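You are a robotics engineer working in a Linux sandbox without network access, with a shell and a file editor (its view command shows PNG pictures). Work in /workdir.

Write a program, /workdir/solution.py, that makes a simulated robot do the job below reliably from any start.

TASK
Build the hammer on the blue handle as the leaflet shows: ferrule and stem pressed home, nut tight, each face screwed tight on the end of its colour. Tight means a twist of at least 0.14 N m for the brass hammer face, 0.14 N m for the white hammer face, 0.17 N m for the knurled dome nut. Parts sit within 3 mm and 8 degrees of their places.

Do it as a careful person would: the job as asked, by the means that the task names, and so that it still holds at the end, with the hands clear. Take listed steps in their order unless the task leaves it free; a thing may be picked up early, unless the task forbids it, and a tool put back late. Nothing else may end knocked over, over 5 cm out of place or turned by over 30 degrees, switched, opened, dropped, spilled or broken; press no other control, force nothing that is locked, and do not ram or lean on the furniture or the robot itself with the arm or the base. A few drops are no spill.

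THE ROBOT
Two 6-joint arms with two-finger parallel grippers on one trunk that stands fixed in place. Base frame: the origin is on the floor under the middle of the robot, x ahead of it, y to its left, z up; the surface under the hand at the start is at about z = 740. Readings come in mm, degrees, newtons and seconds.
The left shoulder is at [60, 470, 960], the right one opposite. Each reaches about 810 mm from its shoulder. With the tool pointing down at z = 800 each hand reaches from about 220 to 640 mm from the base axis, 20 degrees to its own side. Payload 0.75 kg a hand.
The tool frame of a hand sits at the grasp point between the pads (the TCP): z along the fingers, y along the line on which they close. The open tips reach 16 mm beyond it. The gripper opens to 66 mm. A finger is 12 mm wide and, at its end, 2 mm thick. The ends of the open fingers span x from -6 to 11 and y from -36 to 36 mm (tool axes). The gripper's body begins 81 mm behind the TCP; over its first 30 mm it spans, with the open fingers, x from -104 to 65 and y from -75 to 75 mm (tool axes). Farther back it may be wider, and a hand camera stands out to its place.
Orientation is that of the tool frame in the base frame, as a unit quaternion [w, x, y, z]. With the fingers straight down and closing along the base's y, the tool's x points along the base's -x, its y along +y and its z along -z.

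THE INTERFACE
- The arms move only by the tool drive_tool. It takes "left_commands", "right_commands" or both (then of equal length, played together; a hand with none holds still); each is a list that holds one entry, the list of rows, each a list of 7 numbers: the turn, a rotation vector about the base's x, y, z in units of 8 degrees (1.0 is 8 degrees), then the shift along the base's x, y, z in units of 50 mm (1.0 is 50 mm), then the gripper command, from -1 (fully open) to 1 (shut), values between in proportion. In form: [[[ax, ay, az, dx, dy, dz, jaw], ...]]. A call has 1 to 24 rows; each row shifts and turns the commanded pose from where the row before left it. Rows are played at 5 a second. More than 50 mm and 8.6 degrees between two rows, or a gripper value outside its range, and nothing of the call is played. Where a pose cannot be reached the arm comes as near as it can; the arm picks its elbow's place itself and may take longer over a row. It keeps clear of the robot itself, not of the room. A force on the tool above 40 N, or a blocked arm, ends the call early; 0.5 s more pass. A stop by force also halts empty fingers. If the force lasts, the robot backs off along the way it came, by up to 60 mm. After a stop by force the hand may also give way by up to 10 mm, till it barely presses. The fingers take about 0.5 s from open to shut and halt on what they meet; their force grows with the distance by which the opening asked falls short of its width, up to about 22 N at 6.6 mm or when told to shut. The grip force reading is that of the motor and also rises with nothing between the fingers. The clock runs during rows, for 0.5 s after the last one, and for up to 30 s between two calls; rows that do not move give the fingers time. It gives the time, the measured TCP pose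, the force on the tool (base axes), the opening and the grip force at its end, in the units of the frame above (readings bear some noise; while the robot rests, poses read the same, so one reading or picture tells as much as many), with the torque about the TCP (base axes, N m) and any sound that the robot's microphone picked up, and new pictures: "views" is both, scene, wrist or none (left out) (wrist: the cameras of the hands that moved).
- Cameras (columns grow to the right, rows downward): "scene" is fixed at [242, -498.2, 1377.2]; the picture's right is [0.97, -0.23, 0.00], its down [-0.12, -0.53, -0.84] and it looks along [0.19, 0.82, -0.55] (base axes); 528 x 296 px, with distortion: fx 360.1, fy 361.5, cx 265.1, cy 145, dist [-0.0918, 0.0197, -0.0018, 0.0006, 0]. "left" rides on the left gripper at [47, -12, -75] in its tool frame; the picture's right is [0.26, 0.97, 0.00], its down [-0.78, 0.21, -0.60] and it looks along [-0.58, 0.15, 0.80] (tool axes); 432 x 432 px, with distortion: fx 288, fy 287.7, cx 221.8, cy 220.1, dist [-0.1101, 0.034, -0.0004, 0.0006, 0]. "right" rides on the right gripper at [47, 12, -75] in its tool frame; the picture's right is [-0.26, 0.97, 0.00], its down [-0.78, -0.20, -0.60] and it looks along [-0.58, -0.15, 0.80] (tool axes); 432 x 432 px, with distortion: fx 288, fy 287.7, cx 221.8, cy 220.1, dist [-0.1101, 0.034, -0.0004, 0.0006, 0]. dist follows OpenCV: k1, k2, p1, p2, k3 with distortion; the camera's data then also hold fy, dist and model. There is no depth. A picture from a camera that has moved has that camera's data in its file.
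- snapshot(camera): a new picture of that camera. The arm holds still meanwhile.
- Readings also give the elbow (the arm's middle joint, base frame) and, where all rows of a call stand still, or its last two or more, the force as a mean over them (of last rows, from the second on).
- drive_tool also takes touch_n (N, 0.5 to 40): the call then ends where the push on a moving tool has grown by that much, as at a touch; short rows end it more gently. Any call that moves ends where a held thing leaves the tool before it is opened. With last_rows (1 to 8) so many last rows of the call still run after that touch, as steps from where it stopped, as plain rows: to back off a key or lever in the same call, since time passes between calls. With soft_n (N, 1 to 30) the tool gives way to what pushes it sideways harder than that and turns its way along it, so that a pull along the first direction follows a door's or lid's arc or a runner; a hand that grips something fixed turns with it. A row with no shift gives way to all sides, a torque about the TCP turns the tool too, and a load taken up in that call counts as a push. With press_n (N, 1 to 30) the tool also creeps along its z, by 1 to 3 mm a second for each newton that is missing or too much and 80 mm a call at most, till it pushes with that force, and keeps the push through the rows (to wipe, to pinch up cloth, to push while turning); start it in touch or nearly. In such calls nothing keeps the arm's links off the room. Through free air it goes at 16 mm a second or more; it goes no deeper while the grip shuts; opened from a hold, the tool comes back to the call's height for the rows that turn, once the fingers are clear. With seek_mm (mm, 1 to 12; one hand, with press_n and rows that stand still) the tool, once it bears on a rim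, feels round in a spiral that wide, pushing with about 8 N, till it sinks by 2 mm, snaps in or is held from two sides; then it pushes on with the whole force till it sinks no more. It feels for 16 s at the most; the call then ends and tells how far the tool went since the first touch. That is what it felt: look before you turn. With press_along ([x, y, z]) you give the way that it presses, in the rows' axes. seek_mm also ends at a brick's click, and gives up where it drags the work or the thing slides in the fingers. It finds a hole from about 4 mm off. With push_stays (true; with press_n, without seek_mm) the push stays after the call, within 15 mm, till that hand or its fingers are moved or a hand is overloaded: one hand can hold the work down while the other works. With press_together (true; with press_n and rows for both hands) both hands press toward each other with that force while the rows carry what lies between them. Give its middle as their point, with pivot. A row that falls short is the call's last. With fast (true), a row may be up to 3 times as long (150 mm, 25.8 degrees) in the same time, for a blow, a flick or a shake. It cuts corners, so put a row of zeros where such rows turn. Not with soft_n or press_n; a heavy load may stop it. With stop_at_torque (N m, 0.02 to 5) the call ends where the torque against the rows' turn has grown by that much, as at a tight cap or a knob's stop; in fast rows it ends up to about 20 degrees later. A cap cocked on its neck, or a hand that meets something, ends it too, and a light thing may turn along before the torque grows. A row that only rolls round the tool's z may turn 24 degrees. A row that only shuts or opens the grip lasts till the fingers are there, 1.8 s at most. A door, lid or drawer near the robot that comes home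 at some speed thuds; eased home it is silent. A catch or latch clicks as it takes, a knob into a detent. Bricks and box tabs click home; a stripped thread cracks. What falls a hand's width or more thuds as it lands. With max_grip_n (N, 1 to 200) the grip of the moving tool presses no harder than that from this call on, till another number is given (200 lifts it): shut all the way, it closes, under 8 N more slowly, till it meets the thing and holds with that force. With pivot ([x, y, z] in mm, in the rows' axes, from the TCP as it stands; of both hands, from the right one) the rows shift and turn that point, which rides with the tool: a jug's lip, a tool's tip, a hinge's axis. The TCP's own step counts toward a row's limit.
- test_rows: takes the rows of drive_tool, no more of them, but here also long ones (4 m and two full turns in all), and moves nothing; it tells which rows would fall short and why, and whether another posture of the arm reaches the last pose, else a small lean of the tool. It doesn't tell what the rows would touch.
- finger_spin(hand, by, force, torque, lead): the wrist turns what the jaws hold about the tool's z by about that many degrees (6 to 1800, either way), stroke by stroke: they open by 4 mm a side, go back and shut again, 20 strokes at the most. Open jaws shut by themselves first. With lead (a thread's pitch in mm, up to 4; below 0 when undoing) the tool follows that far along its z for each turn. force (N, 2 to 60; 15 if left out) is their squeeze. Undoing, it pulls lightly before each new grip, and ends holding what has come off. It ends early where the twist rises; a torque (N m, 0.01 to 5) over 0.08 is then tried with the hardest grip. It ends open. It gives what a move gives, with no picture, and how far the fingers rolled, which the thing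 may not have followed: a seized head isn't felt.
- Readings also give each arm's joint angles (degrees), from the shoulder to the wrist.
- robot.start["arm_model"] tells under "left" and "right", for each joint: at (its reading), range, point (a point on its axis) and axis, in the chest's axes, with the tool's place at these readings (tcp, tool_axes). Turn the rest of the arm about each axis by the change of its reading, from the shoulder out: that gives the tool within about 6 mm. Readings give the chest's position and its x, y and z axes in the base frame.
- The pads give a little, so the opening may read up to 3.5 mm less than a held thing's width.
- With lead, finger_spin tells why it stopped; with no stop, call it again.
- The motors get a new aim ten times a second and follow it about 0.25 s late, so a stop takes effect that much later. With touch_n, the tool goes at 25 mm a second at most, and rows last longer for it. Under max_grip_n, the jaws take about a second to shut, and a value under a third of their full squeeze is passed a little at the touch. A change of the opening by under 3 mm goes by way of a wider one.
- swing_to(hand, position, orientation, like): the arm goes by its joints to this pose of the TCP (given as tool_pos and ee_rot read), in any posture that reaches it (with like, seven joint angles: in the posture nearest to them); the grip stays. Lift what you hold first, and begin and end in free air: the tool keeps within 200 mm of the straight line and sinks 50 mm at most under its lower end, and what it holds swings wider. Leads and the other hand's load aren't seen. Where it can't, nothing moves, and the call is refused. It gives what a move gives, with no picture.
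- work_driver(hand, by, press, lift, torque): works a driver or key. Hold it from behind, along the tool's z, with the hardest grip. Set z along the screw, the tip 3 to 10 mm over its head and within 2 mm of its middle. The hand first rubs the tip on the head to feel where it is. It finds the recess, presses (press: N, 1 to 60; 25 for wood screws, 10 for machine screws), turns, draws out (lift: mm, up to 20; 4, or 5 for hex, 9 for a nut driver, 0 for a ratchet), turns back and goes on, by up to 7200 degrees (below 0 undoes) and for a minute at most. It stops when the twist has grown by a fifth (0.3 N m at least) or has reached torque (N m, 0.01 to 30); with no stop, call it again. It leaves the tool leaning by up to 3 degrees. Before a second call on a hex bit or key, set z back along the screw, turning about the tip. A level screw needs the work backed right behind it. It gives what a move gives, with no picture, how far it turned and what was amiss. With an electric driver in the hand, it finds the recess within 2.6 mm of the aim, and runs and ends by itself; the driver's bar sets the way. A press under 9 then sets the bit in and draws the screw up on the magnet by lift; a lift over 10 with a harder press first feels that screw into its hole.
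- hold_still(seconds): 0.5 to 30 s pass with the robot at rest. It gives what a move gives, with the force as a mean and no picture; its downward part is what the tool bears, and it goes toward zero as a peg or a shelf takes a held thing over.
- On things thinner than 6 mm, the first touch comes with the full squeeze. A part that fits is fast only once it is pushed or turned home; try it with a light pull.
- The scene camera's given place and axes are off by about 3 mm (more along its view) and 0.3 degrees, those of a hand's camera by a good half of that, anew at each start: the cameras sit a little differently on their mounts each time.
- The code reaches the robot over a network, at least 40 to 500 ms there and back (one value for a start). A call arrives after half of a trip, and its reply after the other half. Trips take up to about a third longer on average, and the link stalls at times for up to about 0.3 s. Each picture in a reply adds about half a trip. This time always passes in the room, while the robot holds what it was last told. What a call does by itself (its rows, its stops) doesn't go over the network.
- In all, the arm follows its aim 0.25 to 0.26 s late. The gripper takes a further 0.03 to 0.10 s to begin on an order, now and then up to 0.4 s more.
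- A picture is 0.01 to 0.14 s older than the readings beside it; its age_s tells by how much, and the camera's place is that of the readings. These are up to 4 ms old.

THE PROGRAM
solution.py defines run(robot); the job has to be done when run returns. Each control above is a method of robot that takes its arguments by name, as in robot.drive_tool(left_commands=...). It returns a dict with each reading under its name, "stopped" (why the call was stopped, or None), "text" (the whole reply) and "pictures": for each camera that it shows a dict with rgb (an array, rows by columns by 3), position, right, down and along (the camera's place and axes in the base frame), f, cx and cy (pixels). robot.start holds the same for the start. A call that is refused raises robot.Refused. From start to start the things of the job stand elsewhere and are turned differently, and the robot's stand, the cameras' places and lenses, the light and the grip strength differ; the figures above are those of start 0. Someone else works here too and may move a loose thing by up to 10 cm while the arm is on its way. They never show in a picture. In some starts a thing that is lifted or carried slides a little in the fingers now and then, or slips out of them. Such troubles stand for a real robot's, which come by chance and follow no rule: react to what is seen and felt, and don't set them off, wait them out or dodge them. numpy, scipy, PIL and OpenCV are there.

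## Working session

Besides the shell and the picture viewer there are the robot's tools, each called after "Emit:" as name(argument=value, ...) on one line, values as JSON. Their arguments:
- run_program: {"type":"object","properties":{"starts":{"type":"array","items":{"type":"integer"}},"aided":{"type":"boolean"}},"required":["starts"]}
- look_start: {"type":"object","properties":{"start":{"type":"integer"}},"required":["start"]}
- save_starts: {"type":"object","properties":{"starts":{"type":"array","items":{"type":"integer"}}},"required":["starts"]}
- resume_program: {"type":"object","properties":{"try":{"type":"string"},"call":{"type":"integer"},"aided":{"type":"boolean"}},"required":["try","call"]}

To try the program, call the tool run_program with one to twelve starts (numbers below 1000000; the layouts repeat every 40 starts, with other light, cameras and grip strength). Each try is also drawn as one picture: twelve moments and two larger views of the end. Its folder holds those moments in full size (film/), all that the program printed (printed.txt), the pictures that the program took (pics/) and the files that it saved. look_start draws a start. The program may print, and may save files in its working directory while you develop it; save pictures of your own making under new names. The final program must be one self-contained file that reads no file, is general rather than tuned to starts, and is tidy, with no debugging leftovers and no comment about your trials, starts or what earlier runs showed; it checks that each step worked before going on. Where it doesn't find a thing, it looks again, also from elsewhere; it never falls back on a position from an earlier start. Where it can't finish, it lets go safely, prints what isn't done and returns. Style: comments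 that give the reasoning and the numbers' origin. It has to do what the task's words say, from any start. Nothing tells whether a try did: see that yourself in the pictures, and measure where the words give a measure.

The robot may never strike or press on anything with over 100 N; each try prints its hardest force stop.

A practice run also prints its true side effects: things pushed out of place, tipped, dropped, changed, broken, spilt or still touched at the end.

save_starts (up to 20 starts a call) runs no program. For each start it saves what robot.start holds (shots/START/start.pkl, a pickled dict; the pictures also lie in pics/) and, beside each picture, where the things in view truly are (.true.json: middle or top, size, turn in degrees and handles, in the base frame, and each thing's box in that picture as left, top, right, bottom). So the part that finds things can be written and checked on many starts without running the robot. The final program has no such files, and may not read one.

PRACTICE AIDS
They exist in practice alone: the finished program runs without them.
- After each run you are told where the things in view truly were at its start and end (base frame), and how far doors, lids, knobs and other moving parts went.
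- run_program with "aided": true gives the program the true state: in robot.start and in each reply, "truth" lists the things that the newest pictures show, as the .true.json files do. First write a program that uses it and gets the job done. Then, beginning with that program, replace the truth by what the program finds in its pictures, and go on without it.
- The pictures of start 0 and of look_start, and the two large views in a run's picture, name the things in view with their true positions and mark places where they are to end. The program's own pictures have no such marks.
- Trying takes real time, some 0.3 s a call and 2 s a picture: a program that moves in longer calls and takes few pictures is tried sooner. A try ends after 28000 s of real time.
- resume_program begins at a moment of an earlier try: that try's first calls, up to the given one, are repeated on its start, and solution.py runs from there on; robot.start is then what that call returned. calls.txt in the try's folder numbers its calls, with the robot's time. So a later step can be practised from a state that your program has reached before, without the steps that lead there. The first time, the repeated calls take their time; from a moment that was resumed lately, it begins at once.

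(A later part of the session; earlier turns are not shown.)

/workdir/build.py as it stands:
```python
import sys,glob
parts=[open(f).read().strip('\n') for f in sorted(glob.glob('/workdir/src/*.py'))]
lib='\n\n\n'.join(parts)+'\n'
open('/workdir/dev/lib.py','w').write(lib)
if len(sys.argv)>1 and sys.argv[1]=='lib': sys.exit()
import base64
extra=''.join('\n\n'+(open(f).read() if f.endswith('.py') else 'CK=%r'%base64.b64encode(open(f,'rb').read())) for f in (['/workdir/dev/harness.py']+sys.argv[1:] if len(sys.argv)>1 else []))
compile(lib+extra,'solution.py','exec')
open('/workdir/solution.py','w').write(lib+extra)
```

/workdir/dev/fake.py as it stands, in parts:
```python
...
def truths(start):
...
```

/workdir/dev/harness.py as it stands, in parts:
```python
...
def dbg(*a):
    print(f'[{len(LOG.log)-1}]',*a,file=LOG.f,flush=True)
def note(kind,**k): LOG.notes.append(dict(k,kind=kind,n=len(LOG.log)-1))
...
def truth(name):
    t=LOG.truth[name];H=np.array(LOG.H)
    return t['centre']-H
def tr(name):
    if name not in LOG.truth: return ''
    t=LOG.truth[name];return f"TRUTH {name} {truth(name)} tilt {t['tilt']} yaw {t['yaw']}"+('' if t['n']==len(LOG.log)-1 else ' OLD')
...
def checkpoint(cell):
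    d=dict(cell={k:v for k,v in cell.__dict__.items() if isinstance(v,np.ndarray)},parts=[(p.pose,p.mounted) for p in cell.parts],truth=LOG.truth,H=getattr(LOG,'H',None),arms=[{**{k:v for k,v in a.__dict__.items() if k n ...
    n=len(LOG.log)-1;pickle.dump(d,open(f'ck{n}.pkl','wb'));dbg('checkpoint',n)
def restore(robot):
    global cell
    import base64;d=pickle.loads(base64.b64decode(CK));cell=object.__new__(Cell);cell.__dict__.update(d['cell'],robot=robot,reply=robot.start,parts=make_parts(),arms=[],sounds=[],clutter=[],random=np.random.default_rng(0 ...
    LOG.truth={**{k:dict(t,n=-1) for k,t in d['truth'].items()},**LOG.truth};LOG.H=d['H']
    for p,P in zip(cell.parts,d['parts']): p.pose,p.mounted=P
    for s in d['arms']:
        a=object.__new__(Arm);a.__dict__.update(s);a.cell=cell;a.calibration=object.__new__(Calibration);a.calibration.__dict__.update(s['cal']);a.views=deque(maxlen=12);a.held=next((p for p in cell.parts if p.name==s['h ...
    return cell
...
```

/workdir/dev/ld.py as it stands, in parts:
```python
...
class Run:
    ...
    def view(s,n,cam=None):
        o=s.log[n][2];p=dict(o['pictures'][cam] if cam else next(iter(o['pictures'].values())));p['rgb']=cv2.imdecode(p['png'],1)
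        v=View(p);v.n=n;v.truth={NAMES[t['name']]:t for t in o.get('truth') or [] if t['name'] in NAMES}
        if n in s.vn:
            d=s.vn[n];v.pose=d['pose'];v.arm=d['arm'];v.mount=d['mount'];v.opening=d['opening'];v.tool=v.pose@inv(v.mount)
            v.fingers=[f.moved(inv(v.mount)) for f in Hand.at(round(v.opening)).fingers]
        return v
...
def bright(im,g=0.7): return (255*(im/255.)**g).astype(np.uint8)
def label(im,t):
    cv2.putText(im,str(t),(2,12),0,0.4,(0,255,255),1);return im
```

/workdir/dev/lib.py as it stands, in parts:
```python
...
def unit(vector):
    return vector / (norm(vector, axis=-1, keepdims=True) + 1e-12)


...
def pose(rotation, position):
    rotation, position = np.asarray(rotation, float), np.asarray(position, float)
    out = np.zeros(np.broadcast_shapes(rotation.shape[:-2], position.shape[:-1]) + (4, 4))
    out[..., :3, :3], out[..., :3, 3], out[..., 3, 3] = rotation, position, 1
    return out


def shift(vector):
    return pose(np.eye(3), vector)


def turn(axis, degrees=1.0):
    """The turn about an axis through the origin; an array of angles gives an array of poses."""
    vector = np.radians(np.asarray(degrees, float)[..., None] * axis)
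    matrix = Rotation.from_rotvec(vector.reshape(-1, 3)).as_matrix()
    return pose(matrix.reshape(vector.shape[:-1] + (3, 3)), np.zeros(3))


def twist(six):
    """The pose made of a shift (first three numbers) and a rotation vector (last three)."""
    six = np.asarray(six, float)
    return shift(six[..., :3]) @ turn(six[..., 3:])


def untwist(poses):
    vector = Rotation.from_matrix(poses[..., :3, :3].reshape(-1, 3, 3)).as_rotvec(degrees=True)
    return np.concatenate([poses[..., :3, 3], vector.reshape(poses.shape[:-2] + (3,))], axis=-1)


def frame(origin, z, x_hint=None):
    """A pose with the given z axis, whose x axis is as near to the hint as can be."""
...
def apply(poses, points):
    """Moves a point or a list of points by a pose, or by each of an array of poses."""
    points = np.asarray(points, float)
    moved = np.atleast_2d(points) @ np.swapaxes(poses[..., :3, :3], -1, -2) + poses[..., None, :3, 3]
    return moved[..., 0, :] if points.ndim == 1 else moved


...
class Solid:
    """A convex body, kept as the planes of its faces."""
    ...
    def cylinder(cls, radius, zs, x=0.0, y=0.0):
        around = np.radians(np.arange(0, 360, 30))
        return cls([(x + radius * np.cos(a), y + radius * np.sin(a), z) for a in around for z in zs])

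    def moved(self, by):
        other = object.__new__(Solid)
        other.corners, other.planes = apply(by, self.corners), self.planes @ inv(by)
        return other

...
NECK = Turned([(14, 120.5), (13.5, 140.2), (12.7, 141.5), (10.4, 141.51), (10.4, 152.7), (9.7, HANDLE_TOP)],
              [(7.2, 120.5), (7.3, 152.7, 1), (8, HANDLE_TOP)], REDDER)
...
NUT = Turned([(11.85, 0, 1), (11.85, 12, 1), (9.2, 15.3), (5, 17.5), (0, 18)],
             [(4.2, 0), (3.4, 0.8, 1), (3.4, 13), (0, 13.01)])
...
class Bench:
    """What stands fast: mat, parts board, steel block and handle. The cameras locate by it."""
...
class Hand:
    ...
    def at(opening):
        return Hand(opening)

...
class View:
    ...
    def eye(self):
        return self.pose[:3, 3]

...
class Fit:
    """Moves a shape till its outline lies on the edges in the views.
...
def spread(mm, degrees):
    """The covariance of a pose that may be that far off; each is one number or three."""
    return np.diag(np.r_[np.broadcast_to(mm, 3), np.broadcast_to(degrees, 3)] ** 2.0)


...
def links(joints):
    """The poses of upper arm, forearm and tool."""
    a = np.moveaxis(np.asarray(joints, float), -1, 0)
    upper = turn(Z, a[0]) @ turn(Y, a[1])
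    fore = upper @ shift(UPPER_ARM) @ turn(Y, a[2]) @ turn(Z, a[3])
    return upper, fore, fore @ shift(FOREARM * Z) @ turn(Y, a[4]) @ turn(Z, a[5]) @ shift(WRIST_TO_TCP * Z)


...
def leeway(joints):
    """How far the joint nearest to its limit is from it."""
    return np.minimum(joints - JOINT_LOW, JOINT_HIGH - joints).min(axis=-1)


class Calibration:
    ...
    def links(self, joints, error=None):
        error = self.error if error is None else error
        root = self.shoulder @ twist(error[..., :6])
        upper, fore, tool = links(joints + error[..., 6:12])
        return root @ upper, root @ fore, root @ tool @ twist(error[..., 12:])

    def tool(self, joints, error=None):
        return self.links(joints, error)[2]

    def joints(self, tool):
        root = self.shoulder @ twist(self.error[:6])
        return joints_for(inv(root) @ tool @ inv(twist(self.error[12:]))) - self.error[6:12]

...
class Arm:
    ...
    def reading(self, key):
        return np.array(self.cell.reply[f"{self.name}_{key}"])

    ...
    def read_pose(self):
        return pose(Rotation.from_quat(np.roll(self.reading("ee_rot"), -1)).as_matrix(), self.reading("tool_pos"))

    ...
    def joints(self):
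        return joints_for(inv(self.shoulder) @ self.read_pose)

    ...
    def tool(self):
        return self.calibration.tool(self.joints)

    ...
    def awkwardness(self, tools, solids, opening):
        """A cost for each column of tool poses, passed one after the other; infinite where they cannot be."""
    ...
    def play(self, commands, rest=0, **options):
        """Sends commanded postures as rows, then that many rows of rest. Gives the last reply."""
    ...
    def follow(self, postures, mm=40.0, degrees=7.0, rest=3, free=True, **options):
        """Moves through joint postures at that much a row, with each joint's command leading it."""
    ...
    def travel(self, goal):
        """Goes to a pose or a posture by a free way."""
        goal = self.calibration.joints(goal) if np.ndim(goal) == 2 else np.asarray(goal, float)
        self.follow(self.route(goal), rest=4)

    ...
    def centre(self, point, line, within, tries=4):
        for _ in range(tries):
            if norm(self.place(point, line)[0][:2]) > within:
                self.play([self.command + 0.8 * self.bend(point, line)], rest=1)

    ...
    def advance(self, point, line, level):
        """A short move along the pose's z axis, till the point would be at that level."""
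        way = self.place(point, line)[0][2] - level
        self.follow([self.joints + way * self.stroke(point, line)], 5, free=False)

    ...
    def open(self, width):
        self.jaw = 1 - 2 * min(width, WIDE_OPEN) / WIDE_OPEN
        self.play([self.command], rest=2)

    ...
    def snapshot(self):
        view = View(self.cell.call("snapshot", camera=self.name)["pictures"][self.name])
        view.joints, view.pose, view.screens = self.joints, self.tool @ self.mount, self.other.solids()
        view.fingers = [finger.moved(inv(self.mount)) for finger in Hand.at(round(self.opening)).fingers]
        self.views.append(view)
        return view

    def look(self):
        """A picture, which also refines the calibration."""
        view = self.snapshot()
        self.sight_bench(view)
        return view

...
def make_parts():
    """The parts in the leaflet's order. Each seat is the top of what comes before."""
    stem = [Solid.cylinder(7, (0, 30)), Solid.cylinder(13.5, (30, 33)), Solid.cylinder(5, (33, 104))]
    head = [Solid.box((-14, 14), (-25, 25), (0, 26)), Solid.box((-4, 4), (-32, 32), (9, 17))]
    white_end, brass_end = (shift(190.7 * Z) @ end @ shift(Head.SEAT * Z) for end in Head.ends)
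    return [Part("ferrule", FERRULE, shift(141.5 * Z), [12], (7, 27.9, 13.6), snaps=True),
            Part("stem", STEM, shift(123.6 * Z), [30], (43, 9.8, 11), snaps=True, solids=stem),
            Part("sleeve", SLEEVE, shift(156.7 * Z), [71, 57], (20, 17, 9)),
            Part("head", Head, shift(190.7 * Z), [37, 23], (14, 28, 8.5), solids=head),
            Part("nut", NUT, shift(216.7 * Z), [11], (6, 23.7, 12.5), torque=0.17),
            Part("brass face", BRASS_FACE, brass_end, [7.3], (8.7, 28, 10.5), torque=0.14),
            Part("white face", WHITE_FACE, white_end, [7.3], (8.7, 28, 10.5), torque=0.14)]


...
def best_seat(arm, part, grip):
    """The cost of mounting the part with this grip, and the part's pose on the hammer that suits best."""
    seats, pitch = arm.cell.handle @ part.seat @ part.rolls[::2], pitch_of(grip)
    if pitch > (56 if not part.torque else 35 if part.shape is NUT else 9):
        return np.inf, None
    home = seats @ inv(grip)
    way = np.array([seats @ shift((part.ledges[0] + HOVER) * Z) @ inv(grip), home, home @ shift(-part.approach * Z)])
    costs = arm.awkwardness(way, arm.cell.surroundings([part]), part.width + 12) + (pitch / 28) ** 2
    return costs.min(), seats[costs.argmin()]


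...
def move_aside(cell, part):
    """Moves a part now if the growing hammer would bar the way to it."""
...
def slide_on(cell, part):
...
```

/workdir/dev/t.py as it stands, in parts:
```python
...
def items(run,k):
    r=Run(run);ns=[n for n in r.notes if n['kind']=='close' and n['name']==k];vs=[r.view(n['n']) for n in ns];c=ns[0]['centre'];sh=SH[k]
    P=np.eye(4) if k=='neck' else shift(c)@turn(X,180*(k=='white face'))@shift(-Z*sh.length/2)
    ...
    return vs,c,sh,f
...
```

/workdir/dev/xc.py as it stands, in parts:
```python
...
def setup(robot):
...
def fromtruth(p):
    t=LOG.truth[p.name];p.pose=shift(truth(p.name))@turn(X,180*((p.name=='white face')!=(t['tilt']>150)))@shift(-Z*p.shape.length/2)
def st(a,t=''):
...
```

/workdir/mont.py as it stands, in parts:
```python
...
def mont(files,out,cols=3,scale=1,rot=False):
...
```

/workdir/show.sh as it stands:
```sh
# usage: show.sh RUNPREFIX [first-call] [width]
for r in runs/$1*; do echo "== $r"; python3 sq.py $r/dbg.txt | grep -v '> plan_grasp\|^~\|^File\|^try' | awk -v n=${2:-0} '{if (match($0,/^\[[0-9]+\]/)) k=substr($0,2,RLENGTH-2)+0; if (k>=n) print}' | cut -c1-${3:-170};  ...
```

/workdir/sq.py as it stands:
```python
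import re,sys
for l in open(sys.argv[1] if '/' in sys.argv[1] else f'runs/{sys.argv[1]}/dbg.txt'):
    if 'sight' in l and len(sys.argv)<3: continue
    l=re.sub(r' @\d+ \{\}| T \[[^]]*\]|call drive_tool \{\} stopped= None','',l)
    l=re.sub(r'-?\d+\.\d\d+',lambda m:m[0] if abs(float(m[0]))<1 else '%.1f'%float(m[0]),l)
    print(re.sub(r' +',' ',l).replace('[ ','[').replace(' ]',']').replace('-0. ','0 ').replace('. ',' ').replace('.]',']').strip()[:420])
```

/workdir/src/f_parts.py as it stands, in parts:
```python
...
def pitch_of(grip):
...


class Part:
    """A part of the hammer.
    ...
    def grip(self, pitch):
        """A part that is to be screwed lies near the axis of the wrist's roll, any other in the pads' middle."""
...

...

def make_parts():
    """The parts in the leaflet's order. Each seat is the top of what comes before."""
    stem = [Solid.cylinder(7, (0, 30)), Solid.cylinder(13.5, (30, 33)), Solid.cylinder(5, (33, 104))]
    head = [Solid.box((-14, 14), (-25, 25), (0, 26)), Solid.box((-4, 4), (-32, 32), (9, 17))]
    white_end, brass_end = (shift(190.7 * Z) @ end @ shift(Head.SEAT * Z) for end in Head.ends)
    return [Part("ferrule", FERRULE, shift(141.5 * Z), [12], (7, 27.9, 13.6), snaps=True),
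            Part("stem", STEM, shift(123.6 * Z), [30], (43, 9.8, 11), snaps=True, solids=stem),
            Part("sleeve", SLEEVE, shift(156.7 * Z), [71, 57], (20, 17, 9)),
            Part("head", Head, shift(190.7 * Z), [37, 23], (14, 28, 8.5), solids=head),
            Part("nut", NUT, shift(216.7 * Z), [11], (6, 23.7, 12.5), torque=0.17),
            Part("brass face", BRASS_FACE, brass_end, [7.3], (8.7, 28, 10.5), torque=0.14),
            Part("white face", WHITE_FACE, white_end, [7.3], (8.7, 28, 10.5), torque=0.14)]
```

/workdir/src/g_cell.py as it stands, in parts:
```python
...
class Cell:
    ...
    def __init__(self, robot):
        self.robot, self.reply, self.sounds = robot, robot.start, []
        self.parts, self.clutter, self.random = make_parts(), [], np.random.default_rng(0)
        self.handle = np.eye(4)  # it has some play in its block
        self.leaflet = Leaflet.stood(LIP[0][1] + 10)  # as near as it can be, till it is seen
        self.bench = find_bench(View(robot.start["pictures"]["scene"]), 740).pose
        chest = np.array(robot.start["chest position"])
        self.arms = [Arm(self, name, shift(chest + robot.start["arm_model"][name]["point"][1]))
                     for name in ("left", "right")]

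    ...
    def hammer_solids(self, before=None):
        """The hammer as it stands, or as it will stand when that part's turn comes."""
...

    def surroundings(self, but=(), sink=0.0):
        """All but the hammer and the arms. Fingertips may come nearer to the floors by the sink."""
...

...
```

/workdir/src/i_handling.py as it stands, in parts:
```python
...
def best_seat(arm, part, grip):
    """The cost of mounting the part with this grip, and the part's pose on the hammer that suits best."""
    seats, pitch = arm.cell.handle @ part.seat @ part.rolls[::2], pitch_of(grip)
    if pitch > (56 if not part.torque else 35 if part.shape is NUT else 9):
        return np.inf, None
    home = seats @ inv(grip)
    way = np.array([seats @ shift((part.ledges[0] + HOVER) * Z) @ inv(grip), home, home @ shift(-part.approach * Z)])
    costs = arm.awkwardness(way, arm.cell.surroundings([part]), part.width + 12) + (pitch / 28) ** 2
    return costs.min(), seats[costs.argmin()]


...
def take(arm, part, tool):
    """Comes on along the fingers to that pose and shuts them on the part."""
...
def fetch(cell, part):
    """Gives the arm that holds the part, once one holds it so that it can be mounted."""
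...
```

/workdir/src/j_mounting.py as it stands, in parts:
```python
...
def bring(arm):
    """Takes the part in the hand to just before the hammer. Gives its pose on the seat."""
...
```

View /workdir/v/a.png

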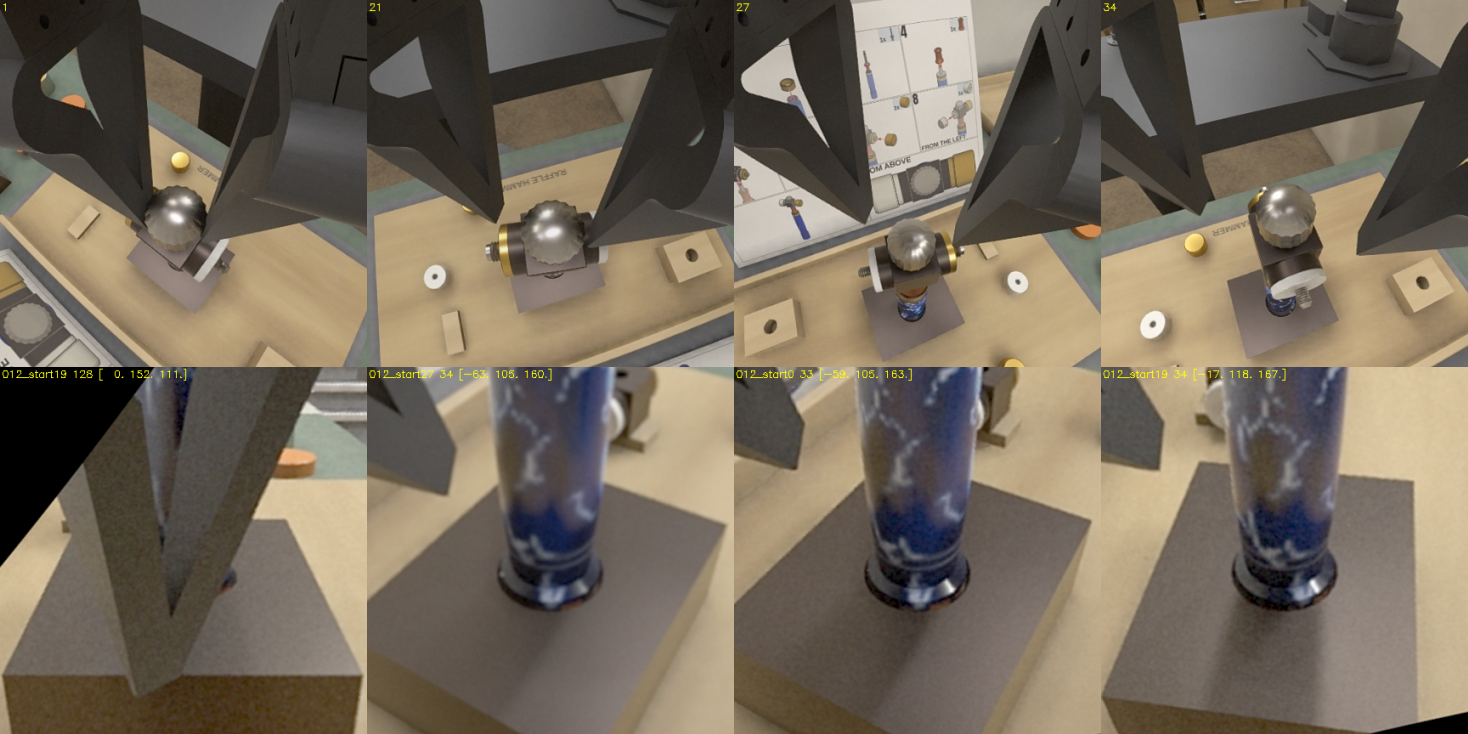

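```bash
cd /workdir
sed -i 's/cell\.handle/cell.hammer/g; s/self\.handle/self.hammer/g' src/g_cell.py src/i_handling.py src/j_mounting.py
python3 - <<'E'
def sub(f,a,b):
    s=open(f).read();assert a in s,(f,a);open(f,'w').write(s.replace(a,b))
open('dev/ed.py','w').write('''def sub(f,a,b):
    import glob
    f=f if '/' in f else glob.glob('/workdir/src/'+f+'_*')[0]
    s=open(f).read();assert s.count(a)==1,(f,a,s.count(a));open(f,'w').write(s.replace(a,b))
''')
sub('dev/harness.py',"    LOG.truth={**{k:dict","    if 'handle' in d['cell']: cell.hammer=cell.handle\n    cell.handle=make_handle()\n    LOG.truth={**{k:dict")
sub('src/f_parts.py',"def make_parts():",'''def make_handle():
    return Part("handle", NECK, np.eye(4), [], (118, 28.2, 8), solids=[Bench.handle, Bench.neck])


def make_parts():''')
sub('src/g_cell.py',"        self.hammer = np.eye(4)  # it has some play in its block","        self.handle, self.hammer = make_handle(), np.eye(4)  # the hammer's pose: it can spin and lean in its block")
E
cat > dev/xs.py <<'E'
def twirl(a,axis,deg,lead=0,**o):
    f=np.linspace(0,1,int(abs(deg)/5)+2)[1:]
    tools=axis@shift(-np.outer(f*lead*deg/360,Z))@turn(Z,-deg*f)@inv(axis)@a.tool
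    q=a.calibration.joints(tools);ok=np.cumprod((leeway(q)>0)&(abs(np.diff(q,axis=0,prepend=[a.joints])).max(1)<30))>0
    dbg('twirl',deg*ok.mean())
    if ok.any(): return a.follow(q[ok],free=False,**o)
def tz(a): return float(a.reading('torque')@a.read_pose[:3,2])
def T(a,*names):
    v=a.snapshot();dbg(a.name[0],'w',a.opening,'F',a.reading('ft_force'),'tz %.3f lag %.2f'%(tz(a),(a.command-a.joints)[5]),'J6 %.0f'%a.joints[5],'pt',apply(a.tool,12*Z),*[tr(n)[6:] for n in names]);return v
def roll(a,to,step=23,rest=1,**o):
    goal=np.r_[a.command[:5],to]
    return a.play(np.linspace(a.command,goal,int(abs(to-a.command[5])/step)+2)[1:],rest,**o)
def spun(tool):
    return [Solid.cylinder(r,zs).moved(tool) for r,zs in ((28,(-5,17)),(55,(-70,-5)),(85,(-92,-68)),(118,(-170,-92)))]
def spin_tool(a,part,at):
    """least-leaning tool pose whose z axis passes through the part's hold point"""
    c=apply(at,part.hold);sh=a.calibration.links(a.joints)[0][:3,3];ax=at[:3,2]
    side=unit(np.cross(ax,sh-c))
    tools=shift(c)@turn(side,np.arange(0,25,0.5))@frame(0*Z,-ax)@shift(-part.depth*Z)
    q=a.calibration.joints(tools@twist(a.calibration.error[12:]));q[:,5]=0
    k=np.argmax(leeway(q)>0);return q[k],k*0.5
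def hold_handle(a,keep_off):
    h=cell.handle;h.pose=cell.hammer
    grips=np.array([h.grip(p)@shift(dz*Z)@h.rolls for p in (*range(60,111,10),*range(-110,-59,10)) for dz in (0,12)]).reshape(-1,4,4)
    tools=h.pose@inv(grips)
    c=a.awkwardness(np.array([tools@shift(-b*Z) for b in (h.approach,30,0)]),cell.surroundings()+cell.hammer_solids()[2:]+keep_off,50)
    k=c.argmin();dbg('hold',c[k],pitch_of(grips[k]),a.calibration.joints(tools[k]),tools[k][:3,3],tools[k][:3,0])
    a.open(50);a.travel(tools[k]@shift(-h.approach*Z));a.look();take(a,h,tools[k])
def sight_hammer(views):
    head=cell.parts[3]
    f=Fit(Head,cell.hammer@head.seat,views,spread((0.4,0.4,0.3),(1.5,1.5,6)),(10,7,4,3,2,2),cell.hammer@shift(5*Z))
    cell.hammer=f.pose@inv(head.seat);dbg('hammer',f.count,round(f.support,2),untwist(cell.hammer),apply(f.pose,13*Z),tr('head'));note('fit',name='head',pose=f.pose,views=[v.n for v in views])
E
cat > dev/x9.py <<'E'
def main(robot):
    cell=restore(robot);L,R=cell.arms;p=cell.parts[4]
    a=fetch(cell,p)
    q,lean=spin_tool(L,p,shift(9*Z)@p.seat);dbg(q,lean)
    seat=best_seat(a,p,a.grip)[1]
    a.travel(seat@shift((11+30)*Z)@inv(a.grip)@shift(-15*X))
    hold_handle(R,spun(L.calibration.tool(q)))
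    sight_hammer([a.look()])
    seat=bring(a);foot=a.grip[:3,3];cell.seat=seat;checkpoint(cell)
    T(a,'nut','head','handle')
    a.advance(foot,seat,8-4);T(a,'nut','head','handle');R.snapshot()
    twirl(a,seat,90,1.25);T(a,'nut','head','handle')
    a.open(36);T(a,'nut','head','handle');a.held=None;p.mounted=True;p.pose=seat
    checkpoint(cell)
    for k in range(10):
        c=truth('nut');at=shift(c-9*Z)
        q,lean=spin_tool(L,p,at);q[5]=L.joints[5]
        L.follow([q],10,4);L.centre(p.depth*Z,at,1)
        roll(L,-160);L.open(0);T(L,'nut')
        o=roll(L,160,rest=0);T(L,'nut','head','handle')
        L.open(36);L.snapshot()
        if k in (3,5): checkpoint(cell)
E
python3 build.py runs/026_start17/ck167.pkl dev/xc.py dev/xs.py dev/x9.py
```

```text
(no output)
```

Emit:
resume_program(try="026_start17", call=167, aided=true)

```text
start 17: the program ran to its end; ended at 326 s after 14 calls; force stops 0; side effects: hammer nut on the floor; picture: runs/029_start17/film.png
truly, at the start (base frame, mm): copper neck sleeve middle [454.0, 277.0, 771.0], turned 46.0 degrees; black hammer head middle [527.0, -80.0, 775.0], turned 103.0 degrees; hammer ferrule middle [540.0, 173.0, 760.0], turned 36.0 degrees; steel hammer stem middle [352.0, 202.0, 806.0], turned -92.0 degrees; knurled dome nut middle [398.0, 11.0, 763.0], turned 44.0 degrees; brass hammer face middle [430.0, -193.0, 751.0], turned -102.0 degrees; white hammer face middle [418.0, -39.0, 763.0], turned -148.0 degrees; drilled hammer handle middle [485.0, 55.0, 833.0], turned -90.0 degrees; steel holding block middle [485.0, 55.0, 772.0], turned -90.0 degrees; hammer parts board middle [475.0, 55.0, 761.0], turned -90.0 degrees; orange tin lid middle [400.0, -248.0, 747.0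], turned -90.0 degrees; orange tin lid middle [490.0, -248.0, 747.0], turned -90.0 degrees; small wax tin middle [400.0, -335.0, 758.0], turned -90.0 degrees; small wax tin middle [490.0, -335.0, 758.0], turned -90.0 degrees; polish bottle middle [400.0, -415.0, 783.0], turned -90.0 degrees
truly, at the end (base frame, mm): copper neck sleeve middle [485.0, 56.0, 928.0], turned -71.0 degrees; black hammer head middle [486.0, 55.0, 958.0], turned 104.0 degrees; hammer ferrule middle [485.0, 55.0, 901.0], turned 66.0 degrees; knurled dome nut middle [290.0, 15.0, 19.0], turned -74.0 degrees; brass hammer face middle [430.0, -193.0, 751.0], turned -102.0 degrees; white hammer face middle [431.0, -49.0, 763.0], turned -140.0 degrees; drilled hammer handle middle [485.0, 55.0, 833.0], turned -90.0 degrees; steel holding block middle [485.0, 55.0, 772.0], turned -90.0 degrees; orange tin lid middle [400.0, -248.0, 747.0], turned -90.0 degrees; hammer parts board middle [475.0, 55.0, 761.0], turned -90.0 degrees; orange tin lid middle [490.0, -248.0, 747.0], turned -90.0 degrees; polish bottle middle [490.0, -415.0, 783.0], turned -90.0 degrees; small wax tin middle [400.0, -335.0, 758.0], turned -90.0 degrees; small wax tin middle [490.0, -335.0, 758.0], turned -90.0 degrees; brown polish stand middle [590.0, -356.0, 755.0], turned -90.0 degrees; hammer leaflet middle [765.0, 44.0, 875.0], turned -89.0 degrees
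<run_path>.Trouble: stopped in row 8 (left hand): the held thing left the tool; the commanded pose is now the measured one
calls 15 real 25 cpu 1
```

```bash
cd /workdir && bash show.sh 029 0 220
```

```text
== runs/029_start17
[0] < plan_grasp 1.3 left pitch 20 open 42
[4] seen nut [0.64 -0.51 0 0.02 -0.01 -0] 0.7923336235664244
[4] > take left nut t 312
[13] inhand left at [4.7 0.09 11.9] pitch 19.2 w 22.6 63 0.81 centre [-88.1 -42 53.5] tilt 0.8 TRUTH nut [-88 -42 52] tilt 0 yaw 43.0
[13] [-42.8 47.6 28.1 -3.4 93.5 0] 12.0
[14] call drive_tool {} stopped= stopped in row 8 (left hand): the held thing left the tool; the commanded pose is now the measured one heard: thud | stopped in row 8 (left hand): the held thing left the tool; the comman
[14] Traceback (most recent call last):
a.travel(seat@shift((11+30)*Z)@inv(a.grip)@shift(-15*X))
self.follow(self.route(goal), rest=4)
reply = self.play(commands, rest, **options)
raise Trouble(reply["stopped"])
<run_path>.Trouble: stopped in row 8 (left hand): the held thing left the tool; the commanded pose is now the measured one
```

```bash
cd /workdir
python3 - <<'E'
from dev.ed import sub
sub('dev/x9.py',"    cell=restore(robot);L,R=cell.arms;p=cell.parts[4]\n","""    if 'CK' in globals(): cell=restore(robot)
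    else:
        cell=setup(robot)
        for p in cell.parts[1:]: move_aside(cell,p)
        for p in cell.parts[:4]: slide_on(cell,p);dbg(tr(p.name),tr('handle'))
        checkpoint(cell)
    L,R=cell.arms;p=cell.parts[4]
""")
sub('i',"    if pitch > (56 if not part.torque else 35 if part.shape is NUT else 9):","    if pitch > (56 if not part.torque else 35 if part.shape is NUT else 9) or part.shape is NUT and arm.name != 'left':")
from dev.fake import *
for s in (23,35,13):
    t=truths(s);print(s,t['handle']['centre'],{k:(v['c'].round().tolist(),v['tilt']) for k,v in t.items() if k in('ferrule','stem','sleeve','nut','brass face','white face')})
E
python3 build.py dev/xc.py dev/xs.py dev/x9.py
```

```text
23 [485.0, 55.0, 833.0] {'sleeve': ([-128.0, 142.0, 17.0], 0), 'ferrule': ([-6.0, 84.0, 6.0], 0), 'stem': ([92.0, 97.0, 52.0], 0), 'nut': ([74.0, -196.0, 9.0], 0), 'brass face': ([-32.0, -142.0, 9.0], 0), 'white face': ([-115.0, 37.0, 9.0], 0)}
35 [485.0, 55.0, 833.0] {'sleeve': ([-126.0, -97.0, 17.0], 0), 'ferrule': ([-110.0, 60.0, 6.0], 0), 'stem': ([-115.0, 4.0, 52.0], 0), 'nut': ([-123.0, -43.0, 9.0], 0), 'brass face': ([70.0, 85.0, 9.0], 0), 'white face': ([-115.0, -192.0, 9.0], 0)}
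13 [435.0, 105.0, 833.0] {'sleeve': ([64.0, 119.0, 17.0], 0), 'ferrule': ([-81.0, -3.0, 6.0], 0), 'stem': ([-24.0, 195.0, 52.0], 0), 'nut': ([-118.0, -72.0, 9.0], 0), 'brass face': ([8.0, 108.0, 9.0], 0), 'white face': ([-87.0, -164.0, 9.0], 0)}
```

Emit:
run_program(starts=[23,13], aided=true)

```text
start 23: the program ran to its end; ended at 404 s after 239 calls; force stops 0; side effects: hammer handle is still touched; hammer nut is still touched; picture: runs/030_start23/film.png
truly, at the start (base frame, mm): copper neck sleeve middle [357.0, 197.0, 771.0], turned 178.0 degrees; black hammer head middle [527.0, -80.0, 775.0], turned 110.0 degrees; hammer ferrule middle [479.0, 139.0, 760.0], turned 161.0 degrees; steel hammer stem middle [577.0, 152.0, 806.0], turned -47.0 degrees; knurled dome nut middle [559.0, -141.0, 763.0], turned 115.0 degrees; brass hammer face middle [453.0, -87.0, 763.0], turned 100.0 degrees; white hammer face middle [370.0, 92.0, 763.0], turned 65.0 degrees; drilled hammer handle middle [485.0, 55.0, 833.0], turned -90.0 degrees; steel holding block middle [485.0, 55.0, 772.0], turned -90.0 degrees; hammer parts board middle [475.0, 55.0, 761.0], turned -90.0 degrees; orange tin lid middle [400.0, -248.0, 747.0], turned -90.0 degrees; yellow duster middle [442.0, 487.0, 761.0], its own corners [[488.0, 379.0, 741.0], [482.0, 458.0, 741.0], [391.0, 576.0, 743.0], [441.0, 396.0, 750.0]], 19% lying open; hammer leaflet middle [725.0, 46.0, 875.0], turned -93.0 degrees; orange tin lid middle [490.0, -248.0, 747.0], turned -90.0 degrees; small wax tin middle [400.0, -335.0, 758.0], turned -90.0 degrees
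truly, at the end (base frame, mm): copper neck sleeve middle [488.0, 54.0, 928.0], turned 64.0 degrees; black hammer head middle [488.0, 53.0, 958.0], turned 145.0 degrees; hammer ferrule middle [488.0, 54.0, 901.0], turned 175.0 degrees; steel hammer stem middle [488.0, 54.0, 929.0], turned -74.0 degrees; knurled dome nut middle [490.0, 53.0, 985.0], turned -18.0 degrees; white hammer face middle [370.0, 92.0, 763.0], turned 65.0 degrees; drilled hammer handle middle [487.0, 55.0, 834.0], turned -91.0 degrees; steel holding block middle [485.0, 55.0, 772.0], turned -90.0 degrees; hammer parts board middle [475.0, 55.0, 761.0], turned -90.0 degrees; hammer leaflet middle [725.0, 46.0, 875.0], turned -93.0 degrees; orange tin lid middle [490.0, -248.0, 747.0], turned -90.0 degrees; orange tin lid middle [400.0, -248.0, 747.0], turned -90.0 degrees; small wax tin middle [490.0, -335.0, 758.0], turned -90.0 degrees; small wax tin middle [400.0, -335.0, 758.0], turned -90.0 degrees; brown polish stand middle [590.0, -356.0, 755.0], turned -90.0 degrees; pink cloth middle [686.0, 434.0, 764.0], its own corners [[691.0, 541.0, 741.0], [680.0, 448.0, 741.0], [623.0, 396.0, 782.0], [669.0, 501.0, 751.0]], 23% lying open
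<run_path>.Trouble: stopped in row 10 (left hand): the held thing left the tool; the commanded pose is now the measured one
calls 240 real 457 cpu 12

start 13: the program ran to its end; ended at 453 s after 251 calls; force stops 0; side effects: hammer handle is still touched; picture: runs/030_start13/film.png
truly, at the start (base frame, mm): copper neck sleeve middle [499.0, 224.0, 771.0], turned 168.0 degrees; black hammer head middle [477.0, -30.0, 775.0], turned 108.0 degrees; hammer ferrule middle [354.0, 102.0, 760.0], turned -64.0 degrees; steel hammer stem middle [411.0, 300.0, 806.0], turned 119.0 degrees; knurled dome nut middle [317.0, 33.0, 763.0], turned -126.0 degrees; brass hammer face middle [443.0, 213.0, 763.0], turned 145.0 degrees; white hammer face middle [348.0, -59.0, 763.0], turned 50.0 degrees; drilled hammer handle middle [435.0, 105.0, 833.0], turned -90.0 degrees; orange tin lid middle [350.0, -198.0, 747.0], turned -90.0 degrees; orange tin lid middle [440.0, -198.0, 747.0], turned -90.0 degrees; steel holding block middle [435.0, 105.0, 772.0], turned -90.0 degrees; hammer parts board middle [425.0, 105.0, 761.0], turned -90.0 degrees; small wax tin middle [350.0, -285.0, 758.0], turned -90.0 degrees; yellow duster middle [393.0, 537.0, 761.0], its own corners [[438.0, 429.0, 741.0], [432.0, 508.0, 741.0], [341.0, 626.0, 743.0], [391.0, 446.0, 750.0]], 19% lying open; small wax tin middle [440.0, -285.0, 758.0], turned -90.0 degrees; pink cloth middle [636.0, 484.0, 764.0], its own corners [[641.0, 591.0, 741.0], [630.0, 497.0, 741.0], [574.0, 446.0, 782.0], [620.0, 550.0, 751.0]], 23% lying open
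truly, at the end (base frame, mm): copper neck sleeve middle [431.0, 109.0, 928.0], turned 167.0 degrees; black hammer head middle [431.0, 110.0, 958.0], turned -36.0 degrees; hammer ferrule middle [432.0, 108.0, 901.0], turned -65.0 degrees; steel hammer stem middle [431.0, 109.0, 929.0], turned -7.0 degrees; knurled dome nut middle [430.0, 110.0, 980.0], turned -90.0 degrees; brass hammer face middle [443.0, 213.0, 763.0], turned 145.0 degrees; white hammer face middle [348.0, -59.0, 763.0], turned 50.0 degrees; drilled hammer handle middle [434.0, 107.0, 834.0], turned -90.0 degrees; steel holding block middle [435.0, 105.0, 772.0], turned -90.0 degrees; hammer parts board middle [425.0, 105.0, 761.0], turned -90.0 degrees; hammer leaflet middle [684.0, 100.0, 875.0], turned -85.0 degrees; orange tin lid middle [350.0, -198.0, 747.0], turned -90.0 degrees; brown polish stand middle [540.0, -306.0, 755.0], turned -90.0 degrees; pink cloth middle [636.0, 484.0, 764.0], its own corners [[641.0, 591.0, 741.0], [630.0, 497.0, 741.0], [574.0, 446.0, 782.0], [620.0, 550.0, 751.0]], 23% lying open
<run_path>.Trouble: stopped in row 14 (left hand): the held thing left the tool; the commanded pose is now the measured one
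calls 252 real 601 cpu 13
```

```bash
cd /workdir && bash show.sh 030 140 200 | grep -v "plan_grasp\|seen\|> release\|> bring\|> take"
```

```text
== runs/030_start13
[140] > pass_ledge left t 276
[156] TRUTH head [0 0 204] tilt 90 yaw 69.0 TRUTH handle [0 0 79] tilt 0 yaw -91.0
[156] checkpoint 156
[167] inhand left at [3.5 0.13 11.2] pitch 9.2 w 22.3 56 0.78 centre [-119.2 -72.2 55.9] tilt 1.0 TRUTH nut [-119 -72 55] tilt 0 yaw -128.0
[167] [-44.7 40.7 40.3 4.1 102.6 0] 0.0
[168] hold 0.21776309249937637 70.0 [46.2 49.6 74.3 108.7 34.8 62.5] [-1.1 -8.6 117.5] [0.04 0.34 0.94]
[184] hammer 258 0.68 [-0.4 -0.22 -0.97 0.11 0.61 0.14] [1.8 -0.62 202.7] TRUTH head [1 0 204] tilt 90 yaw 165.0
[186] inhand left at [3.6 0.05 11.0] pitch 9.4 w 22.3 58 0.78 centre [0.87 -2 257.7] tilt 0.5 TRUTH nut [2 -2 256] tilt 2 yaw -67.0
[188] checkpoint 188
[189] l w 22.3 F [7.8 -8.4 -0.6] tz -0.126 lag 0.29 J6 11 pt [4.1 -3.6 237.0] nut [3 -1 238] tilt 2 yaw -67.0 head [1 0 204] tilt 90 yaw 177.0 handle [0 0 79] tilt 0 yaw -91.0
[191] l w 22.3 F [-9 7.6 3.4] tz -0.091 lag 0.27 J6 11 pt [4.4 -3.7 232.2] nut [3 -1 234] tilt 1 yaw -67.0 head [2 -1 204] tilt 90 yaw 169.0 handle [1 0 80] tilt 1 yaw -91.0
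[192] twirl 90.0
[194] l w 22.3 F [-9.6 8.8 -3.3] tz -0.087 lag 0.35 J6 101 pt [-0.14 -3.1 232.7] nut [2 0 233] tilt 0 yaw -156.0 head [1 0 204] tilt 90 yaw -171.0 handle [1 0 80] tilt 0 yaw -91.0
[196] l w 36.4 F [-10 7.9 -2] tz -0.113 lag 0.25 J6 101 pt [-0.47 -2.7 232.1] nut [2 0 233] tilt 0 yaw -156.0 head [1 0 204] tilt 90 yaw -169.0 handle [1 0 80] tilt 0 yaw -91.0
[196] checkpoint 196
[201] l w 23.0 F [7.8 -6.9 0.5] tz 0.037 lag -0.48 J6 -160 pt [0.93 0.18 232.3] nut [1 0 233] tilt 0 yaw -156.0
[203] l w 23.0 F [5.2 -5.3 0] tz -0.149 lag 0.76 J6 159 pt [1.4 0.93 231.5] nut [1 1 232] tilt 1 yaw -115.0 head [1 1 204] tilt 90 yaw -162.0 handle [0 1 80] tilt 0 yaw -91.0
[209] l w 22.7 F [6.2 -6.4 -0.6] tz 0.156 lag -0.51 J6 -159 pt [0.37 0.82 233.8] nut [0 1 232] tilt 0 yaw -115.0
[211] l w 22.7 F [3.6 -4.4 -0.1] tz -0.139 lag 0.55 J6 159 pt [0.71 1.6 232.5] nut [1 2 231] tilt 0 yaw -74.0 head [1 2 204] tilt 90 yaw -135.0 handle [0 1 80] tilt 0 yaw -91.0
[217] l w 22.3 F [6.4 -8.3 6.4] tz 0.042 lag -0.36 J6 -160 pt [0.19 1.8 226.4] nut [1 1 231] tilt 0 yaw -74.0
[219] l w 22.3 F [-1.1 0.7 0.9] tz -0.108 lag 0.61 J6 159 pt [0.34 1.4 225.6] nut [1 2 230] tilt 0 yaw -35.0 head [1 2 204] tilt 90 yaw -147.0 handle [0 1 80] tilt 0 yaw -91.0
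[225] l w 23.0 F [2.3 -2.6 -0.2] tz 0.039 lag -0.32 J6 -160 pt [0.48 1.2 234.2] nut [1 2 230] tilt 0 yaw -35.0
[227] l w 23.0 F [5.6 -6.1 3.1] tz -0.149 lag 0.65 J6 159 pt [0.61 1.9 233.1] nut [1 2 229] tilt 1 yaw 6.0 head [1 2 204] tilt 90 yaw -118.0 handle [0 1 80] tilt 0 yaw -91.0
[229] checkpoint 229
[234] l w 22.3 F [2.4 -0.9 2] tz 0.158 lag -0.46 J6 -160 pt [1.0 0.31 227.2] nut [0 2 229] tilt 0 yaw 6.0
[236] l w 22.3 F [10.6 -11.4 7.4] tz -0.125 lag 0.76 J6 159 pt [2.2 0.78 226.2] nut [1 2 228] tilt 0 yaw 49.0 head [1 2 204] tilt 90 yaw -135.0 handle [0 1 79] tilt 0 yaw -91.0
[242] l w 22.7 F [13 -12.7 3.1] tz 0.001 lag -0.42 J6 -160 pt [0.35 1.6 227.9] nut [0 2 228] tilt 0 yaw 49.0
[244] l w 22.7 F [1.8 -2.7 0.9] tz -0.142 lag 0.89 J6 159 pt [0.36 2.6 227.1] nut [0 3 227] tilt 1 yaw 89.0 head [1 3 204] tilt 89 yaw -107.0 handle [0 1 80] tilt 1 yaw -91.0
[246] checkpoint 246
[250] l w 23.0 F [4.7 -5.6 0.3] tz 0.092 lag -0.48 J6 -160 pt [-0.71 3.5 227.7] nut [0 3 227] tilt 1 yaw 89.0
[251] call drive_tool {} stopped= stopped in row 14 (left hand): the held thing left the tool; the commanded pose is now the measured one stopped in row 14 (left hand): the held thing left the tool; t
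[251] Traceback (most recent call last):
o=roll(L,160,rest=0);T(L,'nut','head','handle')
return a.play(np.linspace(a.command,goal,int(abs(to-a.command[5])/step)+2)[1:],rest,**o)
raise Trouble(reply["stopped"])
<run_path>.Trouble: stopped in row 14 (left hand): the held thing left the tool; the commanded pose is now the measured one

== runs/030_start23
[140] inhand left at [3.5 0.52 8.2] pitch 29.9 w 27.8 242 0.74 centre [2.1 3.0 258.2] tilt 1.0 TRUTH head [3 3 259] tilt 91 yaw 145.0
[142] > pass_ledge left t 256
[143] > pass_ledge left t 258
[151] TRUTH head [1 -1 204] tilt 90 yaw 111.0 TRUTH handle [0 0 79] tilt 0 yaw -90.0
[151] checkpoint 151
[166] inhand right at [3.2 -0.22 12.8] pitch 12.4 w 22.6 46 0.9 centre [72.0 -197.0 48.7] tilt 3.6 TRUTH nut [72 -196 48] tilt 1 yaw 115.0
[166] > put_down right t 296
[168] inhand right at [2.9 -0.23 12.9] pitch 11.1 w 22.6 48 0.88 centre [-108.6 -79.5 50.5] tilt 1.5 TRUTH nut [-108 -79 51] tilt 3 yaw 115.0
[185] inhand left at [3.9 0.14 11.7] pitch 19.3 w 22.7 60 0.83 centre [-98.8 -75.9 51.8] tilt 0.5 TRUTH nut [-98 -76 51] tilt 0 yaw 115.0
[185] [-43.8 46.5 30.2 -0.87 91.7 0] 12.5
[186] hold 0.20074144255865528 70.0 [42.3 48.3 77.6 107.3 33.4 57.9] [-2.3 -8.4 117.5] [0.09 0.33 0.94]
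[202] hammer 206 0.63 [-0.08 0.1 -1.3 0.03 -0.28 -4.0] [-1.1 0.03 202.4] TRUTH head [0 0 204] tilt 90 yaw 158.0
[204] inhand left at [4.1 0.1 11.6] pitch 19.7 w 22.7 62 0.76 centre [-3.3 0.14 258.3] tilt 0.7 TRUTH nut [-2 0 257] tilt 0 yaw 125.0
[207] checkpoint 207
[208] l w 22.7 F [12.8 -13.1 2.5] tz 0.030 lag -0.29 J6 9 pt [1.2 -3.4 240.2] nut [0 0 241] tilt 1 yaw 125.0 head [0 0 204] tilt 90 yaw 176.0 handle [0 1 79] tilt 0 yaw -90.0
[210] l w 22.7 F [0.9 -1 7.7] tz 0.057 lag -0.17 J6 9 pt [1.8 -3.3 232.9] nut [0 0 233] tilt 0 yaw 125.0 head [0 0 204] tilt 90 yaw 121.0 handle [0 0 79] tilt 0 yaw -90.0
[211] twirl 42.6
[213] l w 22.7 F [-16.7 12.8 -5.8] tz -0.158 lag 0.04 J6 54 pt [-1.2 -3.5 232.9] nut [0 0 233] tilt 0 yaw 82.0 head [-1 0 204] tilt 90 yaw 86.0 handle [0 1 79] tilt 0 yaw -90.0
[215] l w 35.8 F [-15.1 11.5 -5.7] tz 0.009 lag 0.04 J6 54 pt [-0.89 -3.5 232.7] nut [0 0 233] tilt 0 yaw 82.0 head [0 0 204] tilt 90 yaw 108.0 handle [0 1 79] tilt 0 yaw -90.0
[215] checkpoint 215
[221] l w 23.0 F [-13.2 14.6 0] tz 0.073 lag -0.16 J6 -160 pt [1.1 -0.04 232] nut [1 1 233] tilt 0 yaw 82.0
[223] l w 22.6 F [13.5 -13.4 7.2] tz -0.060 lag 0.54 J6 159 pt [2.1 -0.32 227.5] nut [1 0 232] tilt 0 yaw 110.0 head [0 0 204] tilt 90 yaw 148.0 handle [0 1 79] tilt 0 yaw -90.0
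[230] l w 22.6 F [-13.9 12.9 0.6] tz 0.070 lag -0.27 J6 -160 pt [2.0 -0.41 235] nut [1 1 232] tilt 0 yaw 110.0
[232] l w 22.6 F [-9.2 7.3 -0.4] tz -0.138 lag 0.53 J6 159 pt [3.2 -0.62 236.8] nut [2 -1 231] tilt 1 yaw 145.0 head [2 -1 204] tilt 90 yaw 137.0 handle [1 0 80] tilt 1 yaw -91.0
[238] l w 23.0 F [-8.8 6.2 0.3] tz -0.037 lag -0.21 J6 -160 pt [1.6 1.4 236.3] nut [3 0 231] tilt 1 yaw 145.0
[239] call drive_tool {} stopped= stopped in row 10 (left hand): the held thing left the tool; the commanded pose is now the measured one stopped in row 10 (left hand): the held thing left the tool; t
[239] Traceback (most recent call last):
o=roll(L,160,rest=0);T(L,'nut','head','handle')
return a.play(np.linspace(a.command,goal,int(abs(to-a.command[5])/step)+2)[1:],rest,**o)
raise Trouble(reply["stopped"])
<run_path>.Trouble: stopped in row 10 (left hand): the held thing left the tool; the commanded pose is now the measured one
```

```bash
cd /workdir
cat > t.py <<'E'
from dev.ld import *
for name in ['030_start13','030_start23']:
  r=Run(name)
  for c,a,o in r.log[-9:]:
    R=Rotation.from_quat(np.roll(o['left_ee_rot'],-1)).as_matrix() if 'left_ee_rot' in o else None
    if R is not None: print(c,o['time_s'],o['left_tool_pos'],o['left_gripper_width'],o['left_grasp_force'],o['left_ft_force'],np.array(o['left_torque'])@R,o['left_joint angles'],'R',o['right_torque'],o['right_gripper_width'],o['right_grasp_force'])
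r=Run('030_start13');r2=Run('030_start23')
ims=[label(bright(x.view(n).rgb[::-1,::-1,::-1].copy()),n) for x,n in ((r,184),(r,192),(r,244),(r,246),(r2,202),(r2,211),(r2,232),(r2,238))]
mont(ims,'v/a.png',4,0.85)
E
python3 t.py
```

```text
drive_tool 441.1 [443.1, 113.2, 989.9] 22.7 31.0 [1.8, -2.7, 0.9] [-0.01  0.12 -0.14] [44.6, 40.1, 0.0, 42.6, -4.3, 101.1, -159.2] R [-0.09, -0.09, -0.06] 27.0 30.7
drive_tool 442.8 [442.9, 113.4, 990.1] 35.6 0.0 [6.7, -6.7, 0.8] [ 0.01 -0.11 -0.1 ] [44.6, 40.1, 0.0, 42.7, -4.3, 101.1, -159.6] R [0.05, -0.04, -0.04] 27.0 31.4
drive_tool 444.4 [442.1, 113.8, 989.2] 35.6 0.1 [12.0, -13.4, 3.4] [ 0.1  -0.08 -0.12] [44.5, 39.4, 0.0, 44.1, -3.9, 100.0, -160.1] R [-0.01, -0.06, -0.01] 27.0 30.8
drive_tool 448.1 [441.7, 114.0, 990.1] 35.6 0.0 [11.4, -12.6, 3.7] [ 0.05 -0.08  0.08] [44.4, 39.3, 0.0, 44.1, -3.6, 100.1, 159.5] R [0.02, -0.02, -0.02] 27.0 30.7
drive_tool 449.5 [442.1, 114.3, 990.2] 23.0 31.5 [4.7, -5.6, 0.3] [0.09 0.03 0.09] [44.3, 39.3, 0.0, 44.0, -3.6, 100.2, 159.5] R [-0.09, -0.06, 0.01] 27.0 31.1
drive_tool 453.2 [451.9, 121.2, 992.1] 0.0 24.4 [3.5, -2.7, 1.9] [ 0.03 -0.13  0.07] [43.4, 39.3, 0.0, 43.7, -4.6, 99.8, -132.9] R [0.0, -0.17, -0.12] 27.0 31.2
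drive_tool 393.7 [487.8, 58.2, 1000.4] 22.6 32.8 [-9.2, 7.3, -0.4] [-0.18  0.1  -0.14] [43.6, 47.7, 0.0, 27.3, 1.0, 92.8, -159.5] R [-0.2, -0.12, -0.13] 26.9 33.1
drive_tool 395.0 [487.2, 59.1, 999.1] 35.5 0.1 [-1.9, 3.2, 1.3] [ 0.02 -0.1  -0.05] [43.6, 48.0, 0.0, 26.9, 1.0, 93.4, -160.1] R [0.0, -0.01, -0.01] 26.9 33.5
drive_tool 396.5 [487.4, 59.0, 996.5] 35.5 0.0 [13.4, -12.8, 5.0] [ 0.08 -0.16 -0.06] [43.6, 47.9, 0.0, 27.6, 0.9, 92.9, -160.1] R [0.0, -0.02, -0.01] 26.9 33.2
drive_tool 400.1 [486.9, 60.6, 998.6] 35.5 0.1 [-8.9, 6.9, -4.0] [0.07 0.07 0.06] [43.5, 47.3, 0.0, 28.3, 0.7, 92.8, 159.7] R [-0.05, -0.06, 0.04] 26.9 32.9
drive_tool 401.5 [486.1, 60.3, 999.9] 23.0 32.6 [-8.8, 6.2, 0.3] [ 0.06  0.12 -0.04] [43.6, 47.3, 0.0, 28.1, 0.8, 93.1, 159.7] R [-0.02, -0.01, -0.03] 26.9 32.8
drive_tool 404.1 [486.7, 58.9, 1009.5] 0.0 25.5 [13.7, -12.4, 8.7] [0.13 0.13 0.04] [43.6, 46.0, 0.0, 28.8, 1.1, 92.0, -22.4] R [0.15, -0.04, -0.04] 26.9 32.9
```

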